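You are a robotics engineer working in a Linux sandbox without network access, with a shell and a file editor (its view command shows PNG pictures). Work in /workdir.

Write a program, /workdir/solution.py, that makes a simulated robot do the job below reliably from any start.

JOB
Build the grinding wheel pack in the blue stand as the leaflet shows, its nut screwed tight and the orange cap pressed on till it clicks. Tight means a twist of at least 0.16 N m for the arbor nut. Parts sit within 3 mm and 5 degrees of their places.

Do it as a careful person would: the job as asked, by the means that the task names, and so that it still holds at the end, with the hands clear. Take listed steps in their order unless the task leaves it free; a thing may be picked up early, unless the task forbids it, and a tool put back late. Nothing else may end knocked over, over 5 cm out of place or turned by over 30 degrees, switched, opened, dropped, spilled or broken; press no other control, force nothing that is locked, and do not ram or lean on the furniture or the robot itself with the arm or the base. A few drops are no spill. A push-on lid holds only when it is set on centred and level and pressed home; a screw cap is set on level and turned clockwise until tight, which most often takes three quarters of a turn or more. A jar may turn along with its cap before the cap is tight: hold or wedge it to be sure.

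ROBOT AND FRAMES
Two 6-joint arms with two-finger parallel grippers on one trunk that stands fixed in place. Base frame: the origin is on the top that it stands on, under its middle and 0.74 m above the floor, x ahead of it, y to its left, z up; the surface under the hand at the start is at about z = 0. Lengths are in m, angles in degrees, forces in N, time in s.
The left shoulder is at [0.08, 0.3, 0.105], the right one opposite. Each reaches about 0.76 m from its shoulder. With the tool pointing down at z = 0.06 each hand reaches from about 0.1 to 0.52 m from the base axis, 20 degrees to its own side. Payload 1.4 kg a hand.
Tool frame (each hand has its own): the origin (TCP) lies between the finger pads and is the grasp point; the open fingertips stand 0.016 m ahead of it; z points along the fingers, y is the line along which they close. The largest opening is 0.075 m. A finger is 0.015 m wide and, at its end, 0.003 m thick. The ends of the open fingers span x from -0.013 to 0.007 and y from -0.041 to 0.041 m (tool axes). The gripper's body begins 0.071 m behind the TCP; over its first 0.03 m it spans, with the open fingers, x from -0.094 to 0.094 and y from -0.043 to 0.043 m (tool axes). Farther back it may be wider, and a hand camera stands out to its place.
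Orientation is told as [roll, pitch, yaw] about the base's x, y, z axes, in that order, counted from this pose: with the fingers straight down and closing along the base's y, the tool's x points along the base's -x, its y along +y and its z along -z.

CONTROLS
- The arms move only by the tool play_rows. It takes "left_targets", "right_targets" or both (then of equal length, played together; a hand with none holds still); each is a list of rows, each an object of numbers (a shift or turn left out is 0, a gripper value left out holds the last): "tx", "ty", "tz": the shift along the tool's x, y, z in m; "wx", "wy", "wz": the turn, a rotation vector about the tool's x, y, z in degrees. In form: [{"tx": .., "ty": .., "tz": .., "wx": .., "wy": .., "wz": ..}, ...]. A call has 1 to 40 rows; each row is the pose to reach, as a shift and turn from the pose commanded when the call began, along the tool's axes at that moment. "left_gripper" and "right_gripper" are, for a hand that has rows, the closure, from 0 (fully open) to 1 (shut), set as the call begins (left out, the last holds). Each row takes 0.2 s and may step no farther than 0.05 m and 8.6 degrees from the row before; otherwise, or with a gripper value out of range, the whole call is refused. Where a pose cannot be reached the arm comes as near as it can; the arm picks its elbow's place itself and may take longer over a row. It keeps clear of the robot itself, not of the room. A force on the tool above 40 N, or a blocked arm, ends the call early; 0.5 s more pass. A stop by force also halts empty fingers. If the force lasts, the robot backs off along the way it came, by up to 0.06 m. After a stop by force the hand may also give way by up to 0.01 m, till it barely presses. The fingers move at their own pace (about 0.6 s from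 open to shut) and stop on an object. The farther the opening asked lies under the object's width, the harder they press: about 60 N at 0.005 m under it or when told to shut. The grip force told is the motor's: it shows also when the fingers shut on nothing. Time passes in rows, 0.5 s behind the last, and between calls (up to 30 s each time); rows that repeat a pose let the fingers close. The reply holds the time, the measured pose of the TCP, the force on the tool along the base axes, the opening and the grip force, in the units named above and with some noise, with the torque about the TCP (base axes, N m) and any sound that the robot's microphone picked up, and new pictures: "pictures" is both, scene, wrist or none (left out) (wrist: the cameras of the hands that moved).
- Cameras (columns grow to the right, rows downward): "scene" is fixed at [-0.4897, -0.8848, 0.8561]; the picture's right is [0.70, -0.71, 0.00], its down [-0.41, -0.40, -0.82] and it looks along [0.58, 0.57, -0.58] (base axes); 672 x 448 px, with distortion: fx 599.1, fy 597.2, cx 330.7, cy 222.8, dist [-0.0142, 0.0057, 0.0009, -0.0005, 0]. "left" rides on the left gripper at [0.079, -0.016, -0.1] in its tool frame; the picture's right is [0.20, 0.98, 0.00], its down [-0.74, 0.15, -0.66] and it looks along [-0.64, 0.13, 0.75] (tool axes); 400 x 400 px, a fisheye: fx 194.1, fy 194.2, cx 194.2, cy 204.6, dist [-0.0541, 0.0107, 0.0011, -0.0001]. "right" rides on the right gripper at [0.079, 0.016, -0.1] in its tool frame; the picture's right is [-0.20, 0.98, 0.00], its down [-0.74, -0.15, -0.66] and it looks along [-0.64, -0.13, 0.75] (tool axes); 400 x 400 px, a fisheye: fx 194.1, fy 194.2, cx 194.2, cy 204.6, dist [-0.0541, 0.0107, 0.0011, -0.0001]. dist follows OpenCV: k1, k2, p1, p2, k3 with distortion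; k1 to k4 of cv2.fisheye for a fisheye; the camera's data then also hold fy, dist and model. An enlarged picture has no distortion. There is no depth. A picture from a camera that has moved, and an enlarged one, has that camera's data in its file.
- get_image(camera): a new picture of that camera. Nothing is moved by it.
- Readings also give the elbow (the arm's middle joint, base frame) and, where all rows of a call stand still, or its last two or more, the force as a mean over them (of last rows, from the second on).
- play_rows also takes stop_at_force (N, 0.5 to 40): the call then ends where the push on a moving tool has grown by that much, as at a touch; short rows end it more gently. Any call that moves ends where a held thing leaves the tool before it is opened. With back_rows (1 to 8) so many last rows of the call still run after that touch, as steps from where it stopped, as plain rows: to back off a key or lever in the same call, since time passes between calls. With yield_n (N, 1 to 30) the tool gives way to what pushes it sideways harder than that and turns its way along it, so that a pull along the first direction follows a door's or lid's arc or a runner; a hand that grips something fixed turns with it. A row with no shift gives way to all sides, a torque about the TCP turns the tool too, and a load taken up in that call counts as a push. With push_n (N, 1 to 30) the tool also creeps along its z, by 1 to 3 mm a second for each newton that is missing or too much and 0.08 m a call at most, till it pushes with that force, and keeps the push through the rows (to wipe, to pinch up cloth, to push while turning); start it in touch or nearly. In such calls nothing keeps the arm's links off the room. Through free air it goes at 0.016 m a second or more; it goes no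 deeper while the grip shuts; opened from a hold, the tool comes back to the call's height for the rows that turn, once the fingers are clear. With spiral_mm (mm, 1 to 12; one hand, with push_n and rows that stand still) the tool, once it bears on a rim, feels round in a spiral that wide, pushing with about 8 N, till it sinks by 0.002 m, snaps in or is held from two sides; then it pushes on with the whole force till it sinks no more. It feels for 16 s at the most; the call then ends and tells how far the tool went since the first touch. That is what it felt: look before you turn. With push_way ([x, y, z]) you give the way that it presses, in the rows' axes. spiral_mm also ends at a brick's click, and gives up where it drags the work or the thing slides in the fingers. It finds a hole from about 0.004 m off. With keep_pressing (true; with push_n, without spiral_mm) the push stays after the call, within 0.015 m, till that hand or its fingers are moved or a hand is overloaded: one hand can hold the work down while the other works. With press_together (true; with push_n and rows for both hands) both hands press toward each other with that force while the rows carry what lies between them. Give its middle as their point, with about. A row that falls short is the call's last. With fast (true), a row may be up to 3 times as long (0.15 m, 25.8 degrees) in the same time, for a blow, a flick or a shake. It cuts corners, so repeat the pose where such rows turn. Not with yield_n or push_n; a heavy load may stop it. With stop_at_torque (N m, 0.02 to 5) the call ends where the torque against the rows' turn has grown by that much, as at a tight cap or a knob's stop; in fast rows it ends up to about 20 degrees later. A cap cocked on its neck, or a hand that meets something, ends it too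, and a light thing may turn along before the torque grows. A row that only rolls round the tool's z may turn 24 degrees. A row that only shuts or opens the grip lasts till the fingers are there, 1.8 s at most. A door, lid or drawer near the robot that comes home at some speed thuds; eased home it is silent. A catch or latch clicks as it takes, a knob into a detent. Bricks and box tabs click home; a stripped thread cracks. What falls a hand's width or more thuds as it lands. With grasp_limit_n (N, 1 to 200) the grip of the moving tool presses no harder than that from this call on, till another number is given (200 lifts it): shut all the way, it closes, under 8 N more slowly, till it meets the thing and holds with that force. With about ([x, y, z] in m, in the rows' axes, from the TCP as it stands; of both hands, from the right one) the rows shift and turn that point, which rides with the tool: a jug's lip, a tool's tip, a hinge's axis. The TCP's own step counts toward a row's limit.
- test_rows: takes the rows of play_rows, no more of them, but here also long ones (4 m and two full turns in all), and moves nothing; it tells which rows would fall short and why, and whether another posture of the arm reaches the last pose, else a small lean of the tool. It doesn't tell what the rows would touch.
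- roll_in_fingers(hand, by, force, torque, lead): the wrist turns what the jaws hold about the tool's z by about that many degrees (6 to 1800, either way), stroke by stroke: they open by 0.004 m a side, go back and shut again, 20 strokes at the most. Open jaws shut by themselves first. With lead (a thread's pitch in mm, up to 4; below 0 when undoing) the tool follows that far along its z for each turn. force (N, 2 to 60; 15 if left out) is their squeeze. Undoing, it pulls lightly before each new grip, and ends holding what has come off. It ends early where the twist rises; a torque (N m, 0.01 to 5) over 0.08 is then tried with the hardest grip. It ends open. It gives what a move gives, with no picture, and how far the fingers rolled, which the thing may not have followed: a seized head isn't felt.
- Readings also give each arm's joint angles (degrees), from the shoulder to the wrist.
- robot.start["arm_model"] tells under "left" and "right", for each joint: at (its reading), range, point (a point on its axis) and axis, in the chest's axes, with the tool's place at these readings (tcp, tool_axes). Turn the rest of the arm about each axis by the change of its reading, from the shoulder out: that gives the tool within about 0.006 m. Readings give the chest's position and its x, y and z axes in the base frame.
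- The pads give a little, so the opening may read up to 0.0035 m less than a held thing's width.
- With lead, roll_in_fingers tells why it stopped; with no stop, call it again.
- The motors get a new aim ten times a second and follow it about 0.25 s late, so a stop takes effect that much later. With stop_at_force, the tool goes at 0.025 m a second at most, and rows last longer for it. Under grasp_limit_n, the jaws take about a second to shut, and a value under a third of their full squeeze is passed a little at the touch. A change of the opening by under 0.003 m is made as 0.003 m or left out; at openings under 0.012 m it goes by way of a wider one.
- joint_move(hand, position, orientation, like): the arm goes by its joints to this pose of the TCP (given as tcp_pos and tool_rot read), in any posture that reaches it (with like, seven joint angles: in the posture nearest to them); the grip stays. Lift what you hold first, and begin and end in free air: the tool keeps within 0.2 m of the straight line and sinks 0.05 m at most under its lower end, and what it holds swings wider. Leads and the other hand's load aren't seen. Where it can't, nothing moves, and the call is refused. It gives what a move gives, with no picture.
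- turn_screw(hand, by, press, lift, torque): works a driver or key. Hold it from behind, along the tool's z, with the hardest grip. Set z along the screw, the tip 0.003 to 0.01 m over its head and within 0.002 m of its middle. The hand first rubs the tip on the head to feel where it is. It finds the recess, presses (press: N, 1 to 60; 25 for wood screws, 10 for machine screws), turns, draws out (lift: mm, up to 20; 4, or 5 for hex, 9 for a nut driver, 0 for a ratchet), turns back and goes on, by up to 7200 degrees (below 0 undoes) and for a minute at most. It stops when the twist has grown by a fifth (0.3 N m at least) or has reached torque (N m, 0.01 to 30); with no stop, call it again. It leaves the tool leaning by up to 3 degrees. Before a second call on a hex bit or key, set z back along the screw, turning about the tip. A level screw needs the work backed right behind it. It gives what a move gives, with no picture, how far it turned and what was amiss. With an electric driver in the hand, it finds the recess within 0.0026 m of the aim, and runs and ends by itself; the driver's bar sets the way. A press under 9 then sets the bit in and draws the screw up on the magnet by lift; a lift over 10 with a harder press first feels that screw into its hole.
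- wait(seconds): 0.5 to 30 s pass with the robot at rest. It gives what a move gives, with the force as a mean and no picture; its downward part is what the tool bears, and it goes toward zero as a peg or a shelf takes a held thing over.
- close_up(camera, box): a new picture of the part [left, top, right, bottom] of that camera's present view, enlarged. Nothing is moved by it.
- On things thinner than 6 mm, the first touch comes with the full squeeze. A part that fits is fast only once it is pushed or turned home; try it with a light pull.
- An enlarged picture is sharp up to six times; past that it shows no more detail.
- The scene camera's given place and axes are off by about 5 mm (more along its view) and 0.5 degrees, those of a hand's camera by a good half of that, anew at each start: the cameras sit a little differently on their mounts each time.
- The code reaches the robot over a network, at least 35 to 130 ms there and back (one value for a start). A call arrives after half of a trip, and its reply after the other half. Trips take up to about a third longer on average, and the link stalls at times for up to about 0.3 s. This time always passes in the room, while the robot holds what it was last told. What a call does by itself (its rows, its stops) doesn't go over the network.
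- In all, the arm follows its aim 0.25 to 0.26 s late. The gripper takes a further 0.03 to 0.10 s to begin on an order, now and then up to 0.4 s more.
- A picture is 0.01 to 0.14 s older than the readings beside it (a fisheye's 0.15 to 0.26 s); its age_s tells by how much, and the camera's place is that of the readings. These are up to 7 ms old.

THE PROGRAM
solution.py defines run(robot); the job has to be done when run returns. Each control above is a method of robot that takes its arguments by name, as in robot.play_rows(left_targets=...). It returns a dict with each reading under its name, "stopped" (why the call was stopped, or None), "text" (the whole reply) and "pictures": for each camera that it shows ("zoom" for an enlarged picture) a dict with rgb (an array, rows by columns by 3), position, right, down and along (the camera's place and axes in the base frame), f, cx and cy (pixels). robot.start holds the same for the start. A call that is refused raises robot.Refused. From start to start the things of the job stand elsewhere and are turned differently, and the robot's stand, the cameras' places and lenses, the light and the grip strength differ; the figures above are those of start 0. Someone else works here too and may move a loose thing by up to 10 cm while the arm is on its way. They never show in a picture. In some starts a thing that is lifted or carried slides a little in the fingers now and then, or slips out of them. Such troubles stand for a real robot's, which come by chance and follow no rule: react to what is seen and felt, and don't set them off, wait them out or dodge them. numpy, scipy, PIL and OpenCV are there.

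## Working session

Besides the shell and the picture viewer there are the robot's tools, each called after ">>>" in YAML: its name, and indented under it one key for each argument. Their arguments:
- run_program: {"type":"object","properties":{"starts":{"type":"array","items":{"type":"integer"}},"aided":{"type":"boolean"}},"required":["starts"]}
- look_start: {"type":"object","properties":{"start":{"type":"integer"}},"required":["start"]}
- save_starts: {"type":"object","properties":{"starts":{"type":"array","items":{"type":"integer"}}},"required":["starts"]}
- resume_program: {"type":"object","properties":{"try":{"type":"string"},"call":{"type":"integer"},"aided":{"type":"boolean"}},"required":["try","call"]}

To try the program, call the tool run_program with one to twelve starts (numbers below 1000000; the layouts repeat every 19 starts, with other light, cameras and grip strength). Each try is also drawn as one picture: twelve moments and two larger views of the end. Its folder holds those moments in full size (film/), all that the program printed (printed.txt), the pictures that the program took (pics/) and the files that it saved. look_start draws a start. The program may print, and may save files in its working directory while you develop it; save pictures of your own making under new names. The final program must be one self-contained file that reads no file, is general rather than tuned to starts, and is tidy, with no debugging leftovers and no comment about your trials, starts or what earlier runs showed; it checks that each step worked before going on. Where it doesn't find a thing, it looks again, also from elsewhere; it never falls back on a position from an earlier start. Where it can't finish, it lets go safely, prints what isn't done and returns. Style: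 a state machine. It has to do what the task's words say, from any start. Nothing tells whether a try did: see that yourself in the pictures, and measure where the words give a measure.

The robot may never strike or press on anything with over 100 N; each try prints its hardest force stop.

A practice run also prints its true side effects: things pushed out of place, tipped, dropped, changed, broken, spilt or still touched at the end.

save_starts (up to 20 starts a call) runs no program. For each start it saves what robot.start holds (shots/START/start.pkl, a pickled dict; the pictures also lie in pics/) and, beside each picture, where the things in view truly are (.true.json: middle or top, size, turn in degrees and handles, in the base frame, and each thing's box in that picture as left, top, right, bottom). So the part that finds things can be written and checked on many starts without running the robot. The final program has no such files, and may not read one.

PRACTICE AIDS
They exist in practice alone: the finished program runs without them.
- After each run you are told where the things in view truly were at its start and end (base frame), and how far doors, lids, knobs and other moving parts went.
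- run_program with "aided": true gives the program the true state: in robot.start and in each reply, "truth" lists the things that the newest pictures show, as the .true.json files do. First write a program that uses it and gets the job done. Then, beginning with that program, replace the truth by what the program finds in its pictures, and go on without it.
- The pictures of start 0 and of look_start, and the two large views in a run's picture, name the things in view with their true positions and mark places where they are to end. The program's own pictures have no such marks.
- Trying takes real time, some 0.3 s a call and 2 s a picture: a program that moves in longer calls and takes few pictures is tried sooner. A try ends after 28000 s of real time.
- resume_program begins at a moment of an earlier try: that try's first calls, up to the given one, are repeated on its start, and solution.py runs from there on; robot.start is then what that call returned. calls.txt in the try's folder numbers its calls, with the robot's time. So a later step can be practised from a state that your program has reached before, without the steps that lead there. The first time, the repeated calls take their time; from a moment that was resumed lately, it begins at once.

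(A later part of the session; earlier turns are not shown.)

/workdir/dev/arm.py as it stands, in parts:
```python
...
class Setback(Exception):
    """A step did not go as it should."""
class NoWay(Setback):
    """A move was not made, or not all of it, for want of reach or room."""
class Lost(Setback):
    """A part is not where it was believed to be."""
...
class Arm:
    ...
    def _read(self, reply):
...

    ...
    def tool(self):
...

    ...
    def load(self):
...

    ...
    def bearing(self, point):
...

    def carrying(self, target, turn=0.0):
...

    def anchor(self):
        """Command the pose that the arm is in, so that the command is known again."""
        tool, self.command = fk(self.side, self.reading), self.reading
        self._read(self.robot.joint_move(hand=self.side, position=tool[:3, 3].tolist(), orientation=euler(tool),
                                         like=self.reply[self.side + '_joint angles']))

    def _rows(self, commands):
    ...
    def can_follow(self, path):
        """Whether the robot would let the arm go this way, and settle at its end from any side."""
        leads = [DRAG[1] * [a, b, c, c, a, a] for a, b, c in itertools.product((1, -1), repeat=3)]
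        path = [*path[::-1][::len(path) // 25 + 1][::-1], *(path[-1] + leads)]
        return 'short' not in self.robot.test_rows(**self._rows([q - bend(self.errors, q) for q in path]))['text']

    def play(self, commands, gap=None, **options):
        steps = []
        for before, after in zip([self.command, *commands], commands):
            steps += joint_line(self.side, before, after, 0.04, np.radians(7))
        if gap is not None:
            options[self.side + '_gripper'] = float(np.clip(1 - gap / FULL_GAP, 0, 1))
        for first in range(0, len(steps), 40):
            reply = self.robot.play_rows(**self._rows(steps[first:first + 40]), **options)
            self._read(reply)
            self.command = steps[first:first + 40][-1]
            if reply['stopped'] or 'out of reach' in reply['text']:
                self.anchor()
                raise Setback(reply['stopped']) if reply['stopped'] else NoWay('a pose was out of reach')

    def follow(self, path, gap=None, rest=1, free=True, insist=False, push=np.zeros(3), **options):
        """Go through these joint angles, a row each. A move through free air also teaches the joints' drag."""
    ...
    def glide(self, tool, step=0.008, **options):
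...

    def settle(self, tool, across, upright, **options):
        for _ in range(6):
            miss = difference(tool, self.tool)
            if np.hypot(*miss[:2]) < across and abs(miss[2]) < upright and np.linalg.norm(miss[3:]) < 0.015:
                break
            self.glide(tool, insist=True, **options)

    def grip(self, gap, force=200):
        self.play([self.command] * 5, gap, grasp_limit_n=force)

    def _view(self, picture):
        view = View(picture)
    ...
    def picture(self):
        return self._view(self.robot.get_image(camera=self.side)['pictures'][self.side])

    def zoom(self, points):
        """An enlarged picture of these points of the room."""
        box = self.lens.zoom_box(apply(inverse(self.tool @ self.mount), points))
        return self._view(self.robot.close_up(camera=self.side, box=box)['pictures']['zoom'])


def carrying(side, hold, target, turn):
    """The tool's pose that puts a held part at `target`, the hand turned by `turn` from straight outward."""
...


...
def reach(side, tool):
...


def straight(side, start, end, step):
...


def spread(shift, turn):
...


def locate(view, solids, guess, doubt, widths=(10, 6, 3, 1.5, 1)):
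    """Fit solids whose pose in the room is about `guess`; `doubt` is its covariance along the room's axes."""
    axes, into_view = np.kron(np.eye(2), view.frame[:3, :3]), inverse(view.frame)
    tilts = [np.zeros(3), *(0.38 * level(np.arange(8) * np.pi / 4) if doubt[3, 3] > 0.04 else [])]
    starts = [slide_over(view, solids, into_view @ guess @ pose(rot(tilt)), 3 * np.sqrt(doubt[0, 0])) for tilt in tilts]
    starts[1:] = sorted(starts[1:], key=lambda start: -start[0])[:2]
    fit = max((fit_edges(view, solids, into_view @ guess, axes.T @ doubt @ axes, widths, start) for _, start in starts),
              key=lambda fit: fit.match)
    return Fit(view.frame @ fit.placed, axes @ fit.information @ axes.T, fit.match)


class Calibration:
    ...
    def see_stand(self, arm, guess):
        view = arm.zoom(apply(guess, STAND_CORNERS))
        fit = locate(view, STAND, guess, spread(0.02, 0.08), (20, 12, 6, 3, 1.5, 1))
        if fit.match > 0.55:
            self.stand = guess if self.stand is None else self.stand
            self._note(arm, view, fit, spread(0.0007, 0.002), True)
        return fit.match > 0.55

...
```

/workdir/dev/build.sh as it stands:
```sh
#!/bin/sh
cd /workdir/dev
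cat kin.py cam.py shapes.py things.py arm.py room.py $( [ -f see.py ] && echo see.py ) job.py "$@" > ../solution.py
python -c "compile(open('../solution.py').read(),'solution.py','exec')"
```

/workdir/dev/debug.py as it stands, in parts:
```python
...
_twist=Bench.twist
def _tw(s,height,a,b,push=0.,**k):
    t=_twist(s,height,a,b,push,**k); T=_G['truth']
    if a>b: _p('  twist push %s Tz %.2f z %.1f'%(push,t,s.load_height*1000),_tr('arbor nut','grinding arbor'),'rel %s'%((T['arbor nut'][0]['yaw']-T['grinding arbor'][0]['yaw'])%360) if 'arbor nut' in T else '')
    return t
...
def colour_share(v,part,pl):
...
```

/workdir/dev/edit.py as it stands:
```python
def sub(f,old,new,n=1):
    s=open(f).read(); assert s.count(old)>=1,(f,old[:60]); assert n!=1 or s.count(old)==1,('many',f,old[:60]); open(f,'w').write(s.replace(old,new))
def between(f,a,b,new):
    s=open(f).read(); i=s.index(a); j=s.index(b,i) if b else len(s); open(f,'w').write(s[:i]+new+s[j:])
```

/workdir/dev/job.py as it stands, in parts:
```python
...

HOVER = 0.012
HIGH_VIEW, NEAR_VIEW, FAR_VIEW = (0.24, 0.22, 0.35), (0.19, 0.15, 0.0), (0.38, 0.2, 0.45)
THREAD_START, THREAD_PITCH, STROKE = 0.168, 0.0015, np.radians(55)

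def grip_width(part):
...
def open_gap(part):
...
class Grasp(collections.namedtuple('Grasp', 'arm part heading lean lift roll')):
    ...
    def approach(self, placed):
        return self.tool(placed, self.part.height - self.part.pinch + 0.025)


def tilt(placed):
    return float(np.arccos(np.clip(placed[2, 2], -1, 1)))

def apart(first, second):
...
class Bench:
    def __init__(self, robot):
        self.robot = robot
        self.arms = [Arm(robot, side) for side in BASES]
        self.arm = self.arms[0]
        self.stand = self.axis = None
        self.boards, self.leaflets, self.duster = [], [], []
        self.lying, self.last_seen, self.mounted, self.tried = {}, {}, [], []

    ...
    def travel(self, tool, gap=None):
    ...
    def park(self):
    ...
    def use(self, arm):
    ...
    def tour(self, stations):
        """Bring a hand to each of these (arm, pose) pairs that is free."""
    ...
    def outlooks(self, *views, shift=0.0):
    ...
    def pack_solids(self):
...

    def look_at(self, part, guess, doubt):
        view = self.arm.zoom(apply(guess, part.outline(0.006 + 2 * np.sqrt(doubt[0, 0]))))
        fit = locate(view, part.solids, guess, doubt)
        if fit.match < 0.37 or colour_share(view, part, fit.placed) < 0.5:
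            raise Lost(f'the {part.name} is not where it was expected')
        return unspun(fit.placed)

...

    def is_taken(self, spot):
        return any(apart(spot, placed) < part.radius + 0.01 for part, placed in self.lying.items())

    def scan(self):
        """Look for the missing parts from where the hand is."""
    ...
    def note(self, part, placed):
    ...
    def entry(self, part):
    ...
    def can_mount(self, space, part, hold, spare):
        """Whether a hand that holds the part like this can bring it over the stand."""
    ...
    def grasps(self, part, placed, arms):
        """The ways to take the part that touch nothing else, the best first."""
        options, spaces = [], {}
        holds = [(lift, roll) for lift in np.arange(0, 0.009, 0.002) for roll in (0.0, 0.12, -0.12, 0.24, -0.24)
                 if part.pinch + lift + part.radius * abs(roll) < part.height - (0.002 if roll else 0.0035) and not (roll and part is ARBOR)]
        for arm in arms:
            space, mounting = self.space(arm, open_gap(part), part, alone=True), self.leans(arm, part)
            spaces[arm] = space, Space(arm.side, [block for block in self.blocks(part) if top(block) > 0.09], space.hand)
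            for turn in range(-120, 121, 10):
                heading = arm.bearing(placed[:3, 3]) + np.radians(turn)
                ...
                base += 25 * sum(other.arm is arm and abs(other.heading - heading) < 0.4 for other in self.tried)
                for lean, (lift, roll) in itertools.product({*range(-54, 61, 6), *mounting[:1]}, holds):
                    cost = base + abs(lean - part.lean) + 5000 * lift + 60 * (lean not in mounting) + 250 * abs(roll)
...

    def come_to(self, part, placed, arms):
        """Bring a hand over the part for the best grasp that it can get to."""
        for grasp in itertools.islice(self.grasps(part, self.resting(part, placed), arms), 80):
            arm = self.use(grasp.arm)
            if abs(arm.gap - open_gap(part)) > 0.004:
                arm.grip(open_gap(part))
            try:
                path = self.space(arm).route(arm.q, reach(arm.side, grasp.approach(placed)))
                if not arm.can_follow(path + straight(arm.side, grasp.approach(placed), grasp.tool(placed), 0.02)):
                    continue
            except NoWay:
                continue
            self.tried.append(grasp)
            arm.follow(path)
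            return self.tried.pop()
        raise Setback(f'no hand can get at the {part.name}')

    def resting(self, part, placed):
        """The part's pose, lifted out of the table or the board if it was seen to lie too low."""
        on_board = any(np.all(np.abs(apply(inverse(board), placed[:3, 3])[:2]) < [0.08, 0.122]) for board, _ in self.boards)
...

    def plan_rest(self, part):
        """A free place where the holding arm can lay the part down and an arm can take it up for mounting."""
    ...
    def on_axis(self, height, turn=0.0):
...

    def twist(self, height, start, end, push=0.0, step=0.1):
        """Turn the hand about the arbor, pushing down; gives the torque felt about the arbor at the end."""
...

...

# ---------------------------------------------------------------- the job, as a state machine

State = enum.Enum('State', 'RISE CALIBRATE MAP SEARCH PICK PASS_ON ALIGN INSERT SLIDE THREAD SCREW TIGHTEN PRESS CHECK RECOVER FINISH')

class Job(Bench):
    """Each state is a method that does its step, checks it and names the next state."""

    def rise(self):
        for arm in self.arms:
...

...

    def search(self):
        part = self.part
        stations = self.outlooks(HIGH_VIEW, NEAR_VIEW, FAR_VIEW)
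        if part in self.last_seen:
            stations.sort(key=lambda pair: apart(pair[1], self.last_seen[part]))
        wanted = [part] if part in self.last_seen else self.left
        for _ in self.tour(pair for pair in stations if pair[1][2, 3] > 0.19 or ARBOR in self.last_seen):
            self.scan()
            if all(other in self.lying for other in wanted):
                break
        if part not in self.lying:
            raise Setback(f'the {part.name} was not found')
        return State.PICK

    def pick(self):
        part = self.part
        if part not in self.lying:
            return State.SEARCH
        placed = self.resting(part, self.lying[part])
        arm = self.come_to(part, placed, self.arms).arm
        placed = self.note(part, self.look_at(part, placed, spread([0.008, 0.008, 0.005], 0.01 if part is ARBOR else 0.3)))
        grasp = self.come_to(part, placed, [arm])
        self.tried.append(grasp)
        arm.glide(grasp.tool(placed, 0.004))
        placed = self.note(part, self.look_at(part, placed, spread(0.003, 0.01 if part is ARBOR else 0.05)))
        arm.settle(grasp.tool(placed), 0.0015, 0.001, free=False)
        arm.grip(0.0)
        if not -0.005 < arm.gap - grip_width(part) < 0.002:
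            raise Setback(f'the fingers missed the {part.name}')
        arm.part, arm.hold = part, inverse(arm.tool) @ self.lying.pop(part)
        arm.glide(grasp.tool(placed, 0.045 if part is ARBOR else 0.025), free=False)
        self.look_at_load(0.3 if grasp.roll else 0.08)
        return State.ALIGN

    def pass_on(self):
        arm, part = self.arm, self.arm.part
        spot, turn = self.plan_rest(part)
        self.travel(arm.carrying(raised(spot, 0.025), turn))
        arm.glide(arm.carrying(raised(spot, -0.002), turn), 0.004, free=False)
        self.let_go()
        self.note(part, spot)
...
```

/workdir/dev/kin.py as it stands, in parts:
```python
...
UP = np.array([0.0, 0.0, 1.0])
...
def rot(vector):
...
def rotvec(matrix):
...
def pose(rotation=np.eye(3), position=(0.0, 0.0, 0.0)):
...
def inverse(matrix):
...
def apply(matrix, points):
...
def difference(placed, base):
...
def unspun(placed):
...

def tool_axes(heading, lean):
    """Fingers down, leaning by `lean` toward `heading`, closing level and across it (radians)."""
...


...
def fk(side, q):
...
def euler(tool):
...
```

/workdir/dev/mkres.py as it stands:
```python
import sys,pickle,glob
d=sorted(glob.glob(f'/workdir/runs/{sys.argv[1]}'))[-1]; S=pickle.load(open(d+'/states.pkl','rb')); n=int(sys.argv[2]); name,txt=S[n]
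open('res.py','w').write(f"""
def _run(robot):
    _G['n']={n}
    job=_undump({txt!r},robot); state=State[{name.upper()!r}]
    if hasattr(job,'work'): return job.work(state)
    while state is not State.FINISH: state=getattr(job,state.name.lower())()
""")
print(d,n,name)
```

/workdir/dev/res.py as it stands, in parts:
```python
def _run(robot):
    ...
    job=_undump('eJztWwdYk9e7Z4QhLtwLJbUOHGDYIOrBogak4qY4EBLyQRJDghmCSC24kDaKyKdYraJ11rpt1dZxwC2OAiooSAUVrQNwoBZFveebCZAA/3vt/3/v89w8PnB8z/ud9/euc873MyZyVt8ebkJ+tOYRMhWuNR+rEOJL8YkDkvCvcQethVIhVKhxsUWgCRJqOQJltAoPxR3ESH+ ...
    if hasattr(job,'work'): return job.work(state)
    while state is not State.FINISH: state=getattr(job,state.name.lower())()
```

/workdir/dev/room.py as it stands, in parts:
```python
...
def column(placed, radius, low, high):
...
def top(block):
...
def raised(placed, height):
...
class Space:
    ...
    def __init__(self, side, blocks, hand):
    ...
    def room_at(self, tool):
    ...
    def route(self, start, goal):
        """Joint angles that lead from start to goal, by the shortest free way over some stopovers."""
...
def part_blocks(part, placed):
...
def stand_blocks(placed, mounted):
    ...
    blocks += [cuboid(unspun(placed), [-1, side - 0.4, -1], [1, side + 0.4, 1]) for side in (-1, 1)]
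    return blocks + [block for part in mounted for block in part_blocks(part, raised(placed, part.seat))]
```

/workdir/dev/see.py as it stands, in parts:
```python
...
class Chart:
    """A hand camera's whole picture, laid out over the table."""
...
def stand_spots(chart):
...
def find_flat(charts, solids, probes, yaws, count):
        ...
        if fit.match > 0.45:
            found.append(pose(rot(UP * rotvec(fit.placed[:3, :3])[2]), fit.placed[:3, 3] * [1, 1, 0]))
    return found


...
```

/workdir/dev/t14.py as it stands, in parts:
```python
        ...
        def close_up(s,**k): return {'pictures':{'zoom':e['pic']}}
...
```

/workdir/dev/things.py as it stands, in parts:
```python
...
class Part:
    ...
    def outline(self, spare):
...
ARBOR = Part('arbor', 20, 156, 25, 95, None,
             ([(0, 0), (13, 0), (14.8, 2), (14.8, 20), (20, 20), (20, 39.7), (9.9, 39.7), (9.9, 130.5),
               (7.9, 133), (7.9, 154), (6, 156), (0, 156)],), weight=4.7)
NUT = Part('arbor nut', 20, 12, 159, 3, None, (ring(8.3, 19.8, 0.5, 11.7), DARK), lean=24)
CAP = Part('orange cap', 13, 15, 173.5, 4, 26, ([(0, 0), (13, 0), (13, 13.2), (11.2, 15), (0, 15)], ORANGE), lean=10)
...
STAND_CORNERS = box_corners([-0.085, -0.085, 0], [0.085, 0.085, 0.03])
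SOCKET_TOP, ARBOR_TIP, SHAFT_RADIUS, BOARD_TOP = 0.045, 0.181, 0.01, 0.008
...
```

View /tmp/a.png

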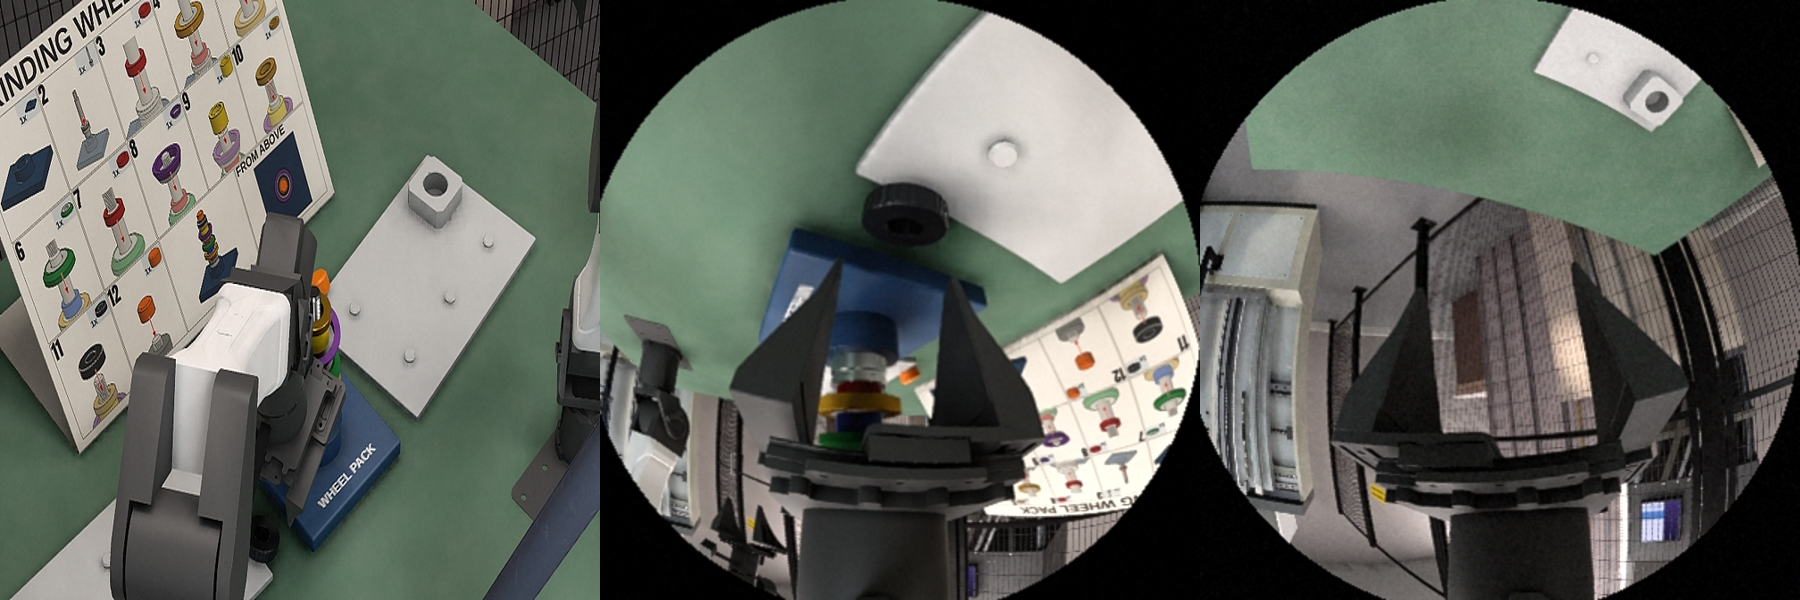

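```bash
cd /workdir/dev; cp job.py job_v1.py; python - <<'E'
from edit import *
# ---- arm
sub('arm.py','''    def anchor(self):
        """Command the pose that the arm is in, so that the command is known again."""
        tool, self.command = fk(self.side, self.reading), self.reading
        self._read(self.robot.joint_move(hand=self.side, position=tool[:3, 3].tolist(), orientation=euler(tool),
                                         like=self.reply[self.side + '_joint angles']))
''','''    def _ask(self, control, **arguments):
        try:
            return getattr(self.robot, control)(**arguments)
        except self.robot.Refused as refusal:
            raise NoWay(str(refusal)) from refusal

    def anchor(self):
        """Command the pose that the arm is in, so that the command is known again."""
        tool, self.command = fk(self.side, self.reading), self.reading
        self._read(self._ask('joint_move', hand=self.side, position=tool[:3, 3].tolist(), orientation=euler(tool),
                             like=self.reply[self.side + '_joint angles']))
''')
sub('arm.py',"self.robot.test_rows(**","self._ask('test_rows', **")
sub('arm.py',"self.robot.play_rows(**","self._ask('play_rows', **")
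sub('arm.py',"self.robot.get_image(camera","self._ask('get_image', camera")
sub('arm.py',"self.robot.close_up(camera","self._ask('close_up', camera")
sub('arm.py','''            if reply['stopped'] or 'out of reach' in reply['text']:
                self.anchor()
                raise Setback(reply['stopped']) if reply['stopped'] else NoWay('a pose was out of reach')
''','''            if reply['stopped'] or 'leant' in reply['text']:
                self.anchor()
                raise Setback(reply['stopped'] or 'the arm touched something')
            if 'out of reach' in reply['text']:
                behind = np.abs(self.command - self.reading).max()
                self.anchor()
                if behind > 0.06:
                    raise NoWay('a pose was out of reach')
''')
between('arm.py','    def settle(','    def grip(','''    def settle(self, tool, across, upright, **options):
        """Close in on a pose until the hand is within these distances of it."""
        for attempt in range(6):
            miss = difference(tool, self.tool)
            if np.hypot(*miss[:2]) < across and abs(miss[2]) < upright and np.linalg.norm(miss[3:]) < max(0.015, 5 * across):
                break
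            if attempt and np.linalg.norm(miss[:3]) > 0.004 + 0.012 / attempt:
                raise Setback('something holds the hand back')
            self.glide(tool, insist=True, **options)

''')
# ---- room
sub('room.py',"    return blocks + [block for part in mounted for block in part_blocks(part, raised(placed, part.seat))]",
"    return blocks + [column(placed, block.half[0], 0, top(block)) for part in mounted\n                     for block in part_blocks(part, raised(placed, part.seat))]")
sub('see.py',"found.append(pose(rot(UP * rotvec(fit.placed[:3, :3])[2]), fit.placed[:3, 3] * [1, 1, 0]))","found.append(on_table(fit.placed))")
sub('kin.py',"def tool_axes(","def on_table(placed):\n    return pose(rot(UP * rotvec(placed[:3, :3])[2]), placed[:3, 3] * [1, 1, 0])\n\n\ndef tool_axes(")
# ---- bench
sub('job.py',"{*range(-54, 61, 6), *mounting[:1]}","{*range(-54, 43, 6), *mounting[:1]}")
between('job.py','    def look_at(self','    def is_taken','''    def look_at(self, part, guess, doubt, covers=()):
        view = self.arm.zoom(apply(guess, part.outline(0.006 + 2 * np.sqrt(doubt[0, 0]) + part.height * np.sqrt(doubt[3, 3]))))
        view.covers += [(solids, inverse(view.frame) @ placed) for solids, placed in covers]
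        fit = locate(view, part.solids, guess, doubt)
        if fit.match < 0.37 or colour_share(view, part, fit.placed) < 0.5:
            raise Lost(f'the {part.name} is not where it was expected')
        return unspun(fit.placed)

    def look_at_load(self, turn=0.08):
        """See how the held part sits in the fingers, where it may have slid."""
        arm = self.arm
        try:
            placed = self.look_at(arm.part, arm.load, spread(0.003, turn))
        except Lost:
            placed = self.look_at(arm.part, arm.load, spread(0.007, 0.3))
        arm.hold = inverse(arm.tool) @ placed

    def look_at_stand(self):
        arm = self.arm
        view = arm.zoom(apply(self.stand, STAND_CORNERS))
        view.covers.append((self.part.solids, inverse(view.frame) @ (arm.load if arm.part else raised(self.stand, self.part.seat))))
        fit = locate(view, self.pack_solids(), self.stand, spread(0.005, [0.005, 0.005, 0.03]), (12, 6, 3, 1.5, 1))
        if fit.match < 0.4:
            self.find_stand()
            raise Setback('the stand is not where it was')
        self.axis, self.stand = fit.placed, on_table(fit.placed)

    def find_stand(self):
        for _, spot in stand_spots(Chart(self.arm.picture())):
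            fit = locate(self.arm.zoom(apply(spot, STAND_CORNERS)), self.pack_solids(), spot, spread(0.02, [0.02, 0.02, 0.1]), COARSE_TO_FINE)
            if fit.match > 0.45:
                self.stand = on_table(fit.placed)
                return

    def look_on_arbor(self, part):
        """Where the part is: on its seat, or else stuck somewhere above it."""
        guesses = [(part.seat, spread([0.002, 0.002, 0.005], 0.03))]
        heights = [part.seat + 0.008] if part is ARBOR else np.arange(part.seat + 0.008, ARBOR_TIP + 0.008, 0.015)
        for height, doubt in guesses + [(height, spread([0.003, 0.003, 0.008], 0.3)) for height in heights]:
            with contextlib.suppress(Lost):
                placed = self.look_at(part, self.axis @ pose(position=UP * height), doubt, [(self.pack_solids(), self.axis)])
                if placed[2, 3] - self.axis[2, 3] > part.seat - SEAT_PLAY:
                    return placed
        raise Lost(f'the {part.name} is not on the stand')

''')
sub('arm.py',"def locate(view","COARSE_TO_FINE = (20, 12, 6, 3, 1.5, 1)\n\n\ndef locate(view")
sub('arm.py',"spread(0.02, 0.08), (20, 12, 6, 3, 1.5, 1))","spread(0.02, 0.08), COARSE_TO_FINE)")
sub('job.py',"HOVER = 0.012\n","HOVER, SEAT_PLAY = 0.012, 0.003\n")
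between('job.py','    def come_to(','    def resting','''    def come_to(self, part, placed, arms):
        """Bring a hand over the part for the best grasp that it can get to."""
        barred = []
        for grasp in itertools.islice(self.grasps(part, self.resting(part, placed), arms), 400):
            if any(grasp.is_like(other, 0.15) for other in barred):
                continue
            barred.append(grasp)
            arm = self.use(grasp.arm)
            if abs(arm.gap - open_gap(part)) > 0.004:
                arm.grip(open_gap(part))
            with contextlib.suppress(NoWay):
                path = self.space(arm).route(arm.q, reach(arm.side, grasp.approach(placed)))
                if arm.can_follow(path + straight(arm.side, grasp.approach(placed), grasp.tool(placed), 0.02)):
                    self.tried.append(grasp)
                    arm.follow(path)
                    return self.tried.pop()
        raise Setback(f'no hand can get at the {part.name}')

''')
sub('job.py','''        return self.tool(placed, self.part.height - self.part.pinch + 0.025)
''','''        return self.tool(placed, self.part.height - self.part.pinch + 0.025)

    def is_like(self, other, angle):
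        return self.arm is other.arm and abs(self.heading - other.heading) < 2 * angle and abs(self.lean - other.lean) < angle
''')
between('job.py','    def twist(','# ---------------------------------------------------------------- the job, as','''    def twist(self, end, push=0.0, step=0.1):
        """Turn the hand about the arbor at the nut's height, pushing down; gives the torque felt about the arbor at the end."""
        arm, turns = self.arm, np.linspace(self.turn, end, int(abs(end - self.turn) / step) + 2)[1:]
        arm.follow([reach(arm.side, self.on_axis(self.height + 0.001, turn)) for turn in turns], push=-UP * push, free=False)
        self.turn = end
        force, torque = arm.reply[arm.side + '_ft_force'], arm.reply[arm.side + '_wrist_torque']
        return float((torque + np.cross(arm.tool[:3, 3] - arm.load[:3, 3], force))[2])

    def stroke(self):
        """The turns at which a clockwise stroke of the hand begins and ends."""
        space = self.space(self.arm, alone=True)
        turns = [turn for turn in np.linspace(-STROKE, STROKE, 23) if space.room_at(self.on_axis(ARBOR_TIP + HOVER, turn)) > 0]
        return max([0.3, *turns]), min([-0.3, *turns])

    def regrip_nut(self, turn):
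        arm = self.arm
        arm.grip(open_gap(NUT))
        self.twist(turn, step=0.12)
        arm.settle(self.on_axis(self.height + 0.001, turn), 0.0015, 0.0015)
        self.take(NUT)

    def take(self, part):
        self.arm.grip(0.0)
        if not self.holds(part):
            raise Setback(f'the fingers missed the {part.name}')

    def holds(self, part):
        return -0.005 < self.arm.gap - grip_width(part) < 0.002

    def let_go(self):
        arm = self.arm
        part, arm.part = arm.part, None
        if part is ARBOR:
            arm.grip(0.0, 8)
            arm.grip(grip_width(part) + 0.003, 8)
        arm.grip(open_gap(part))

    def is_over_stand(self, placed):
        return self.stand is not None and apart(placed, self.stand) < 0.04

    def back_off(self):
        """Lift the hand clear of the arbor, or of the table, as far as it reaches straight up."""
        arm = self.arm
        clear = self.entry(self.part)[2, 3] - arm.load[2, 3] if arm.part else ARBOR_TIP + 0.04 - arm.tool[2, 3]
        lift = clear if self.is_over_stand(arm.tool) else min(0.03, 0.2 - arm.tool[2, 3])
        if lift > 0.005:
            with contextlib.suppress(NoWay):
                arm.glide(raised(arm.tool, lift), 0.012, free=False)


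''')
sub('job.py',"        self.stand = self.axis = None\n","        self.stand = self.axis = None\n        self.height = self.turn = 0.0\n")
between('job.py','    def search(self)',None,'''    def search(self):
        part = self.part
        stations = self.outlooks(HIGH_VIEW, NEAR_VIEW, FAR_VIEW, shift=0.2 * np.sin(2 * self.vain_searches))
        if part in self.last_seen:
            stations.sort(key=lambda pair: apart(pair[1], self.last_seen[part]))
        wanted = [part] if part in self.last_seen else self.left
        for _ in self.tour(pair for pair in stations if pair[1][2, 3] > 0.19 or ARBOR in self.last_seen):
            self.scan()
            if all(other in self.lying for other in wanted):
                break
        if part in self.lying:
            return State.PICK
        self.vain_searches += 1
        self.trouble = f'the {part.name} was not found'
        return State.MAP if self.vain_searches < 4 else State.FINISH

    def pick(self):
        part = self.part
        if part not in self.lying:
            return State.SEARCH
        placed = self.resting(part, self.lying[part])
        upright = part is ARBOR and tilt(placed) < 0.06
        arm = self.come_to(part, placed, self.arms).arm
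        placed = self.note(part, self.look_at(part, placed, spread([0.008, 0.008, 0.005], 0.01 if upright else 0.3)))
        grasp = self.come_to(part, placed, [arm])
        self.tried.append(grasp)
        arm.glide(grasp.tool(placed, 0.004))
        placed = self.note(part, self.look_at(part, placed, spread(0.003, 0.01 if upright else 0.05)))
        arm.settle(grasp.tool(placed), 0.0015, 0.001, free=False)
        self.take(part)
        arm.part, arm.hold = part, inverse(arm.tool) @ self.lying.pop(part)
        if part in (NUT, CAP) and self.is_over_stand(placed) and abs(placed[2, 3] - part.seat - 0.004) < 0.008:
            self.look_at_stand()
            self.height, self.turn = self.load_height, grasp.heading - arm.bearing(placed[:3, 3])
            return State.SCREW if part is NUT else State.PRESS
        lifted = grasp.tool(placed, 0.045 if part is ARBOR else 0.028)
        arm.glide(lifted, free=False)
        arm.settle(lifted, 0.012, 0.008, free=False)
        if self.is_over_stand(placed):
            self.back_off()
        with contextlib.suppress(Lost):
            self.look_at_load(0.3 if grasp.roll else 0.08)
        return State.ALIGN

    def pass_on(self):
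        """Lay the held part down where it can be taken up in a better way."""
        arm, part = self.arm, self.arm.part
        spot, turn = self.plan_rest(part)
        self.travel(arm.carrying(raised(spot, 0.025), turn))
        with contextlib.suppress(Lost):
            self.look_at_load()
        arm.glide(arm.carrying(raised(spot, -0.002), turn), 0.004, free=False)
        self.let_go()
        self.note(part, spot)
        self.tried = []
        self.back_off()
        return State.PICK

    def align(self):
        arm, part = self.arm, self.part
        if not self.can_mount(self.space(arm, alone=True), part, arm.hold, 0.0):
            return State.PASS_ON
        self.travel(arm.carrying(raised(self.entry(part), 0.006)))
        arm.glide(arm.carrying(self.entry(part)))
        before = arm.load
        try:
            self.look_at_load()
        except Lost:
            return State.PASS_ON if self.holds(part) else State.RECOVER
        if np.linalg.norm(difference(unspun(arm.load), unspun(before)) / ([0.005] * 3 + [0.1] * 3)) > 1:
            return State.ALIGN
        self.look_at_stand()
        return {ARBOR: State.INSERT, NUT: State.THREAD, CAP: State.PRESS}.get(part, State.SLIDE)

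    def insert(self):
        arm = self.arm
        arm.settle(self.on_axis(SOCKET_TOP + 0.005), 0.001, 0.003)
        arm.glide(self.on_axis(ARBOR.seat + 0.001), 0.002, free=False)
        if self.load_height > ARBOR.seat + 0.01:
            raise Setback('the arbor caught on the rim of the socket')
        self.let_go()
        return State.CHECK

    def slide(self):
        arm, part = self.arm, self.part
        arm.settle(self.on_axis(ARBOR_TIP + 0.004), 0.0015, 0.003)
        arm.glide(self.on_axis(ARBOR_TIP - 0.016), 0.003, free=False)
        if self.load_height > ARBOR_TIP - 0.009:
            raise Setback(f'the {part.name} caught on the tip of the arbor')
        lowest = ARBOR_TIP + 0.012 - (0.071 + arm.hold[2, 3]) / -arm.hold[2, 2]
        arm.glide(self.on_axis(max(part.seat + 0.001, lowest)), 0.004, free=False)
        self.let_go()
        return State.CHECK

    def thread(self):
        arm = self.arm
        self.height, self.turn = ARBOR_TIP + HOVER, 0.0
        self.twist(self.stroke()[0])
        self.look_at_load()
        self.look_at_stand()
        arm.settle(self.on_axis(ARBOR_TIP + 0.004, self.turn), 0.001, 0.002)
        arm.glide(self.on_axis(THREAD_START, self.turn), 0.002, free=False)
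        if self.load_height > THREAD_START + 0.006:
            raise Setback('the nut caught on the tip of the arbor')
        self.height = THREAD_START
        return State.SCREW

    def screw(self):
        """Run the nut down, stroke by stroke, until two strokes in a row go harder than the free ones."""
        first, last = self.stroke()
        turns_to_go = (self.height - NUT.seat) / THREAD_PITCH
        felt = []
        while len(felt) * (first - last) < 2 * np.pi * (1.2 * turns_to_go + 1.5):
            if self.turn < first:
                self.regrip_nut(first)
            self.height = max(NUT.seat, self.height - THREAD_PITCH * (first - last) / (2 * np.pi))
            felt.append(self.twist(last, push=10))
            self.twist(last)
            if len(felt) > 2 and min(felt[-2:]) > np.percentile(felt, 25) + 0.06:
                break
        return State.TIGHTEN

    def tighten(self):
        """Turn the nut while pushing the arbor into its socket, whose friction holds it until the nut is tight."""
        self.arm.grip(open_gap(NUT))
        self.twist(0.3)
        idle, felt = self.twist(-0.3), []
        for push in (27, 31):
            self.regrip_nut(0.3)
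            self.twist(0.3, push / 2)
            felt.append(self.twist(-0.3, push) - idle)
            self.twist(-0.3)
            if felt[-1] > 1.25 * TIGHT:
                break
        self.is_fast = max(felt) > 0.8 * TIGHT
        self.let_go()
        return State.CHECK

    def press(self):
        arm = self.arm
        arm.settle(self.on_axis(min(self.load_height, ARBOR_TIP + 0.004)), 0.001, 0.003)
        for push in (0, 6, 12, 18, 24, 30):
            arm.glide(self.on_axis(self.load_height if push else CAP.seat), 0.002, push=-UP * push, free=False)
            self.is_fast = any(sound in arm.reply['text'] for sound in ('snap', 'click'))
            if self.is_fast:
                break
        arm.glide(self.on_axis(self.load_height), free=False)
        if not self.is_fast:
            raise Setback('the cap did not click')
        self.let_go()
        return State.CHECK

    def check(self):
        """Draw the empty hand back and see whether the part sits where it belongs."""
        part = self.part
        self.back_off()
        self.look_at_stand()
        self.last_seen[part] = self.stand
        placed = self.note(part, self.look_on_arbor(part))
        seen = inverse(self.axis) @ placed
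        if seen[2, 3] > part.seat + SEAT_PLAY or tilt(seen) > 0.08:
            raise Setback(f'the {part.name} does not sit right')
        if part in (NUT, CAP) and not self.is_fast:
            raise Setback(f'the {part.name} is not fast')
        del self.lying[part]
        self.mounted.append(part)
        self.tried, self.is_fast = [], False
        return State.PICK if self.left else State.FINISH

    def recover(self):
        """Get the hand clear after a setback, and find the step to go on with."""
        arm, part = self.arm, self.part
        if self.stand is None:
            return State.CALIBRATE
        at_stand = arm.part is not None and self.is_over_stand(arm.load)
        if arm.part and (not self.holds(part) or at_stand and self.failed in (State.SCREW, State.TIGHTEN)):
            self.last_seen[part] = arm.load
            if not at_stand and arm.load[2, 3] < 0.05:
                self.note(part, self.resting(part, on_table(arm.load)))
            arm.part = None
        if not arm.part and arm.gap < open_gap(part) - 0.004:
            arm.grip(open_gap(part))
        self.back_off()
        return State.ALIGN if arm.part else State.CHECK if at_stand else State.PICK

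    def finish(self):
        for step in (self.back_off, self.pass_on) if self.arm.part else ():
            with contextlib.suppress(Setback):
                step()
        with contextlib.suppress(Setback):
            self.park()
        if self.left:
            print(f'Not done ({self.trouble}):', ', '.join(part.name for part in self.left))
        else:
            print('The wheel pack is built.')

    def work(self, state):
        visits = collections.Counter()
        while state is not State.FINISH and visits[state, self.part] < PATIENCE:
            visits[state, self.part] += 1
            try:
                state = getattr(self, state.name.lower())()
            except Setback as setback:
                if isinstance(setback, Lost):
                    self.lying.pop(self.part, None)
                self.failed, self.trouble, state = state, str(setback), State.RECOVER
        self.finish()


def run(robot):
    Job(robot).work(State.RISE)
''')
sub('job.py','''    def rise(self):''','''    def __init__(self, robot):
        super().__init__(robot)
        self.failed, self.trouble = None, 'too many attempts'
        self.vain_searches, self.is_fast = 0, False

    def rise(self):''')
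sub('job.py',"THREAD_START, THREAD_PITCH, STROKE = 0.168, 0.0015, np.radians(55)","THREAD_START, THREAD_PITCH, STROKE, TIGHT = 0.168, 0.0015, np.radians(55), 0.16")
sub('job.py',"\n\nclass Job(Bench)","PATIENCE = 12\n\n\nclass Job(Bench)")
sub('debug.py','''def _tw(s,height,a,b,push=0.,**k):
    t=_twist(s,height,a,b,push,**k)''','''def _tw(s,b,push=0.,**k):
    a=s.turn; t=_twist(s,b,push,**k)''')
E
./build.sh debug.py
```

```text
(no output)
```

```bash
cd /workdir/dev; python - <<'E'
from edit import *
sub('mkres.py',"    if hasattr(job,'work'): return job.work(state)\n","    for k,v in Job(robot).__dict__.items(): job.__dict__.setdefault(k,v)\n    return job.work(state)\n")
sub('mkres.py',"    for k,v in Job(robot).__dict__.items()","    for k,v in dict(height=0.,turn=0.,failed=None,trouble='',vain_searches=0,is_fast=False).items()")
E
python mkres.py 024_start16 125; ./build.sh debug.py res.py
```

```text
/workdir/runs/024_start16 125 check
```

>>> resume_program:
  try: "024_start16"
  call: 125
  aided: true

```text
start 16: the program ran to its end; ended at 1035 s after 413 calls; force stops 0; side effects: none; picture: runs/033_start16/film.png
truly, at the start (base frame, m): arbor stand middle [0.287, -0.168, 0.023], turned -86.0 degrees; grinding arbor middle [0.363, -0.495, 0.087], turned -90.0 degrees; red spacer middle [0.22, -0.435, 0.009], turned 99.0 degrees; gold flat wheel middle [0.235, 0.162, 0.013], turned 116.0 degrees; blue spacer middle [0.282, -0.381, 0.016], turned -164.0 degrees; green bevel wheel middle [0.362, 0.155, 0.014], turned -90.0 degrees; red spacer middle [0.412, -0.227, 0.005], turned -50.0 degrees; purple cup wheel middle [0.135, 0.014, 0.009], turned 132.0 degrees; yellow spacer middle [0.359, -0.552, 0.015], turned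 -96.0 degrees; brass washer middle [0.421, -0.047, 0.009], turned -91.0 degrees; arbor nut middle [0.506, 0.169, 0.006], turned 139.0 degrees; thread cap middle [0.191, -0.286, 0.008], turned -36.0 degrees; duster middle [0.286, 0.342, 0.023], its own corners [[0.331, 0.38, 0.001], [0.387, 0.284, 0.002], [0.283, 0.356, 0.058], [0.262, 0.445, 0.001]], 23% lying open; spacer board middle [0.32, -0.41, 0.015], turned -90.0 degrees; leaflet middle [0.575, -0.164, 0.133], turned -91.0 degrees; wheel board middle [0.32, 0.07, 0.007], turned -90.0 degrees
truly, at the end (base frame, m): arbor stand middle [0.287, -0.168, 0.023], turned -86.0 degrees; grinding arbor middle [0.287, -0.168, 0.103], turned 159.0 degrees; gold flat wheel middle [0.288, -0.167, 0.08], turned -90.0 degrees; green bevel wheel middle [0.288, -0.168, 0.106], turned 55.0 degrees; red spacer middle [0.288, -0.168, 0.117], turned 142.0 degrees; purple cup wheel middle [0.288, -0.168, 0.131], turned 29.0 degrees; yellow spacer middle [0.288, -0.167, 0.139], turned 165.0 degrees; brass washer middle [0.288, -0.167, 0.154], turned 97.0 degrees; arbor nut middle [0.287, -0.168, 0.165], turned -110.0 degrees; thread cap middle [0.287, -0.168, 0.181], turned 77.0 degrees; duster middle [0.286, 0.342, 0.023], its own corners [[0.331, 0.38, 0.001], [0.387, 0.284, 0.002], [0.283, 0.356, 0.058], [0.262, 0.445, 0.001]], 23% lying open; spacer board middle [0.32, -0.41, 0.015], turned -90.0 degrees; wheel board middle [0.32, 0.07, 0.007], turned -90.0 degrees
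setback 129 check arbor : the arbor does not sit right
setback 306 pick yellow spacer : the yellow spacer is not where it was expected
The wheel pack is built.
calls 538 cpu 33
```

```bash
cd /workdir/dev; ./build.sh debug.py
```

```text
(no output)
```

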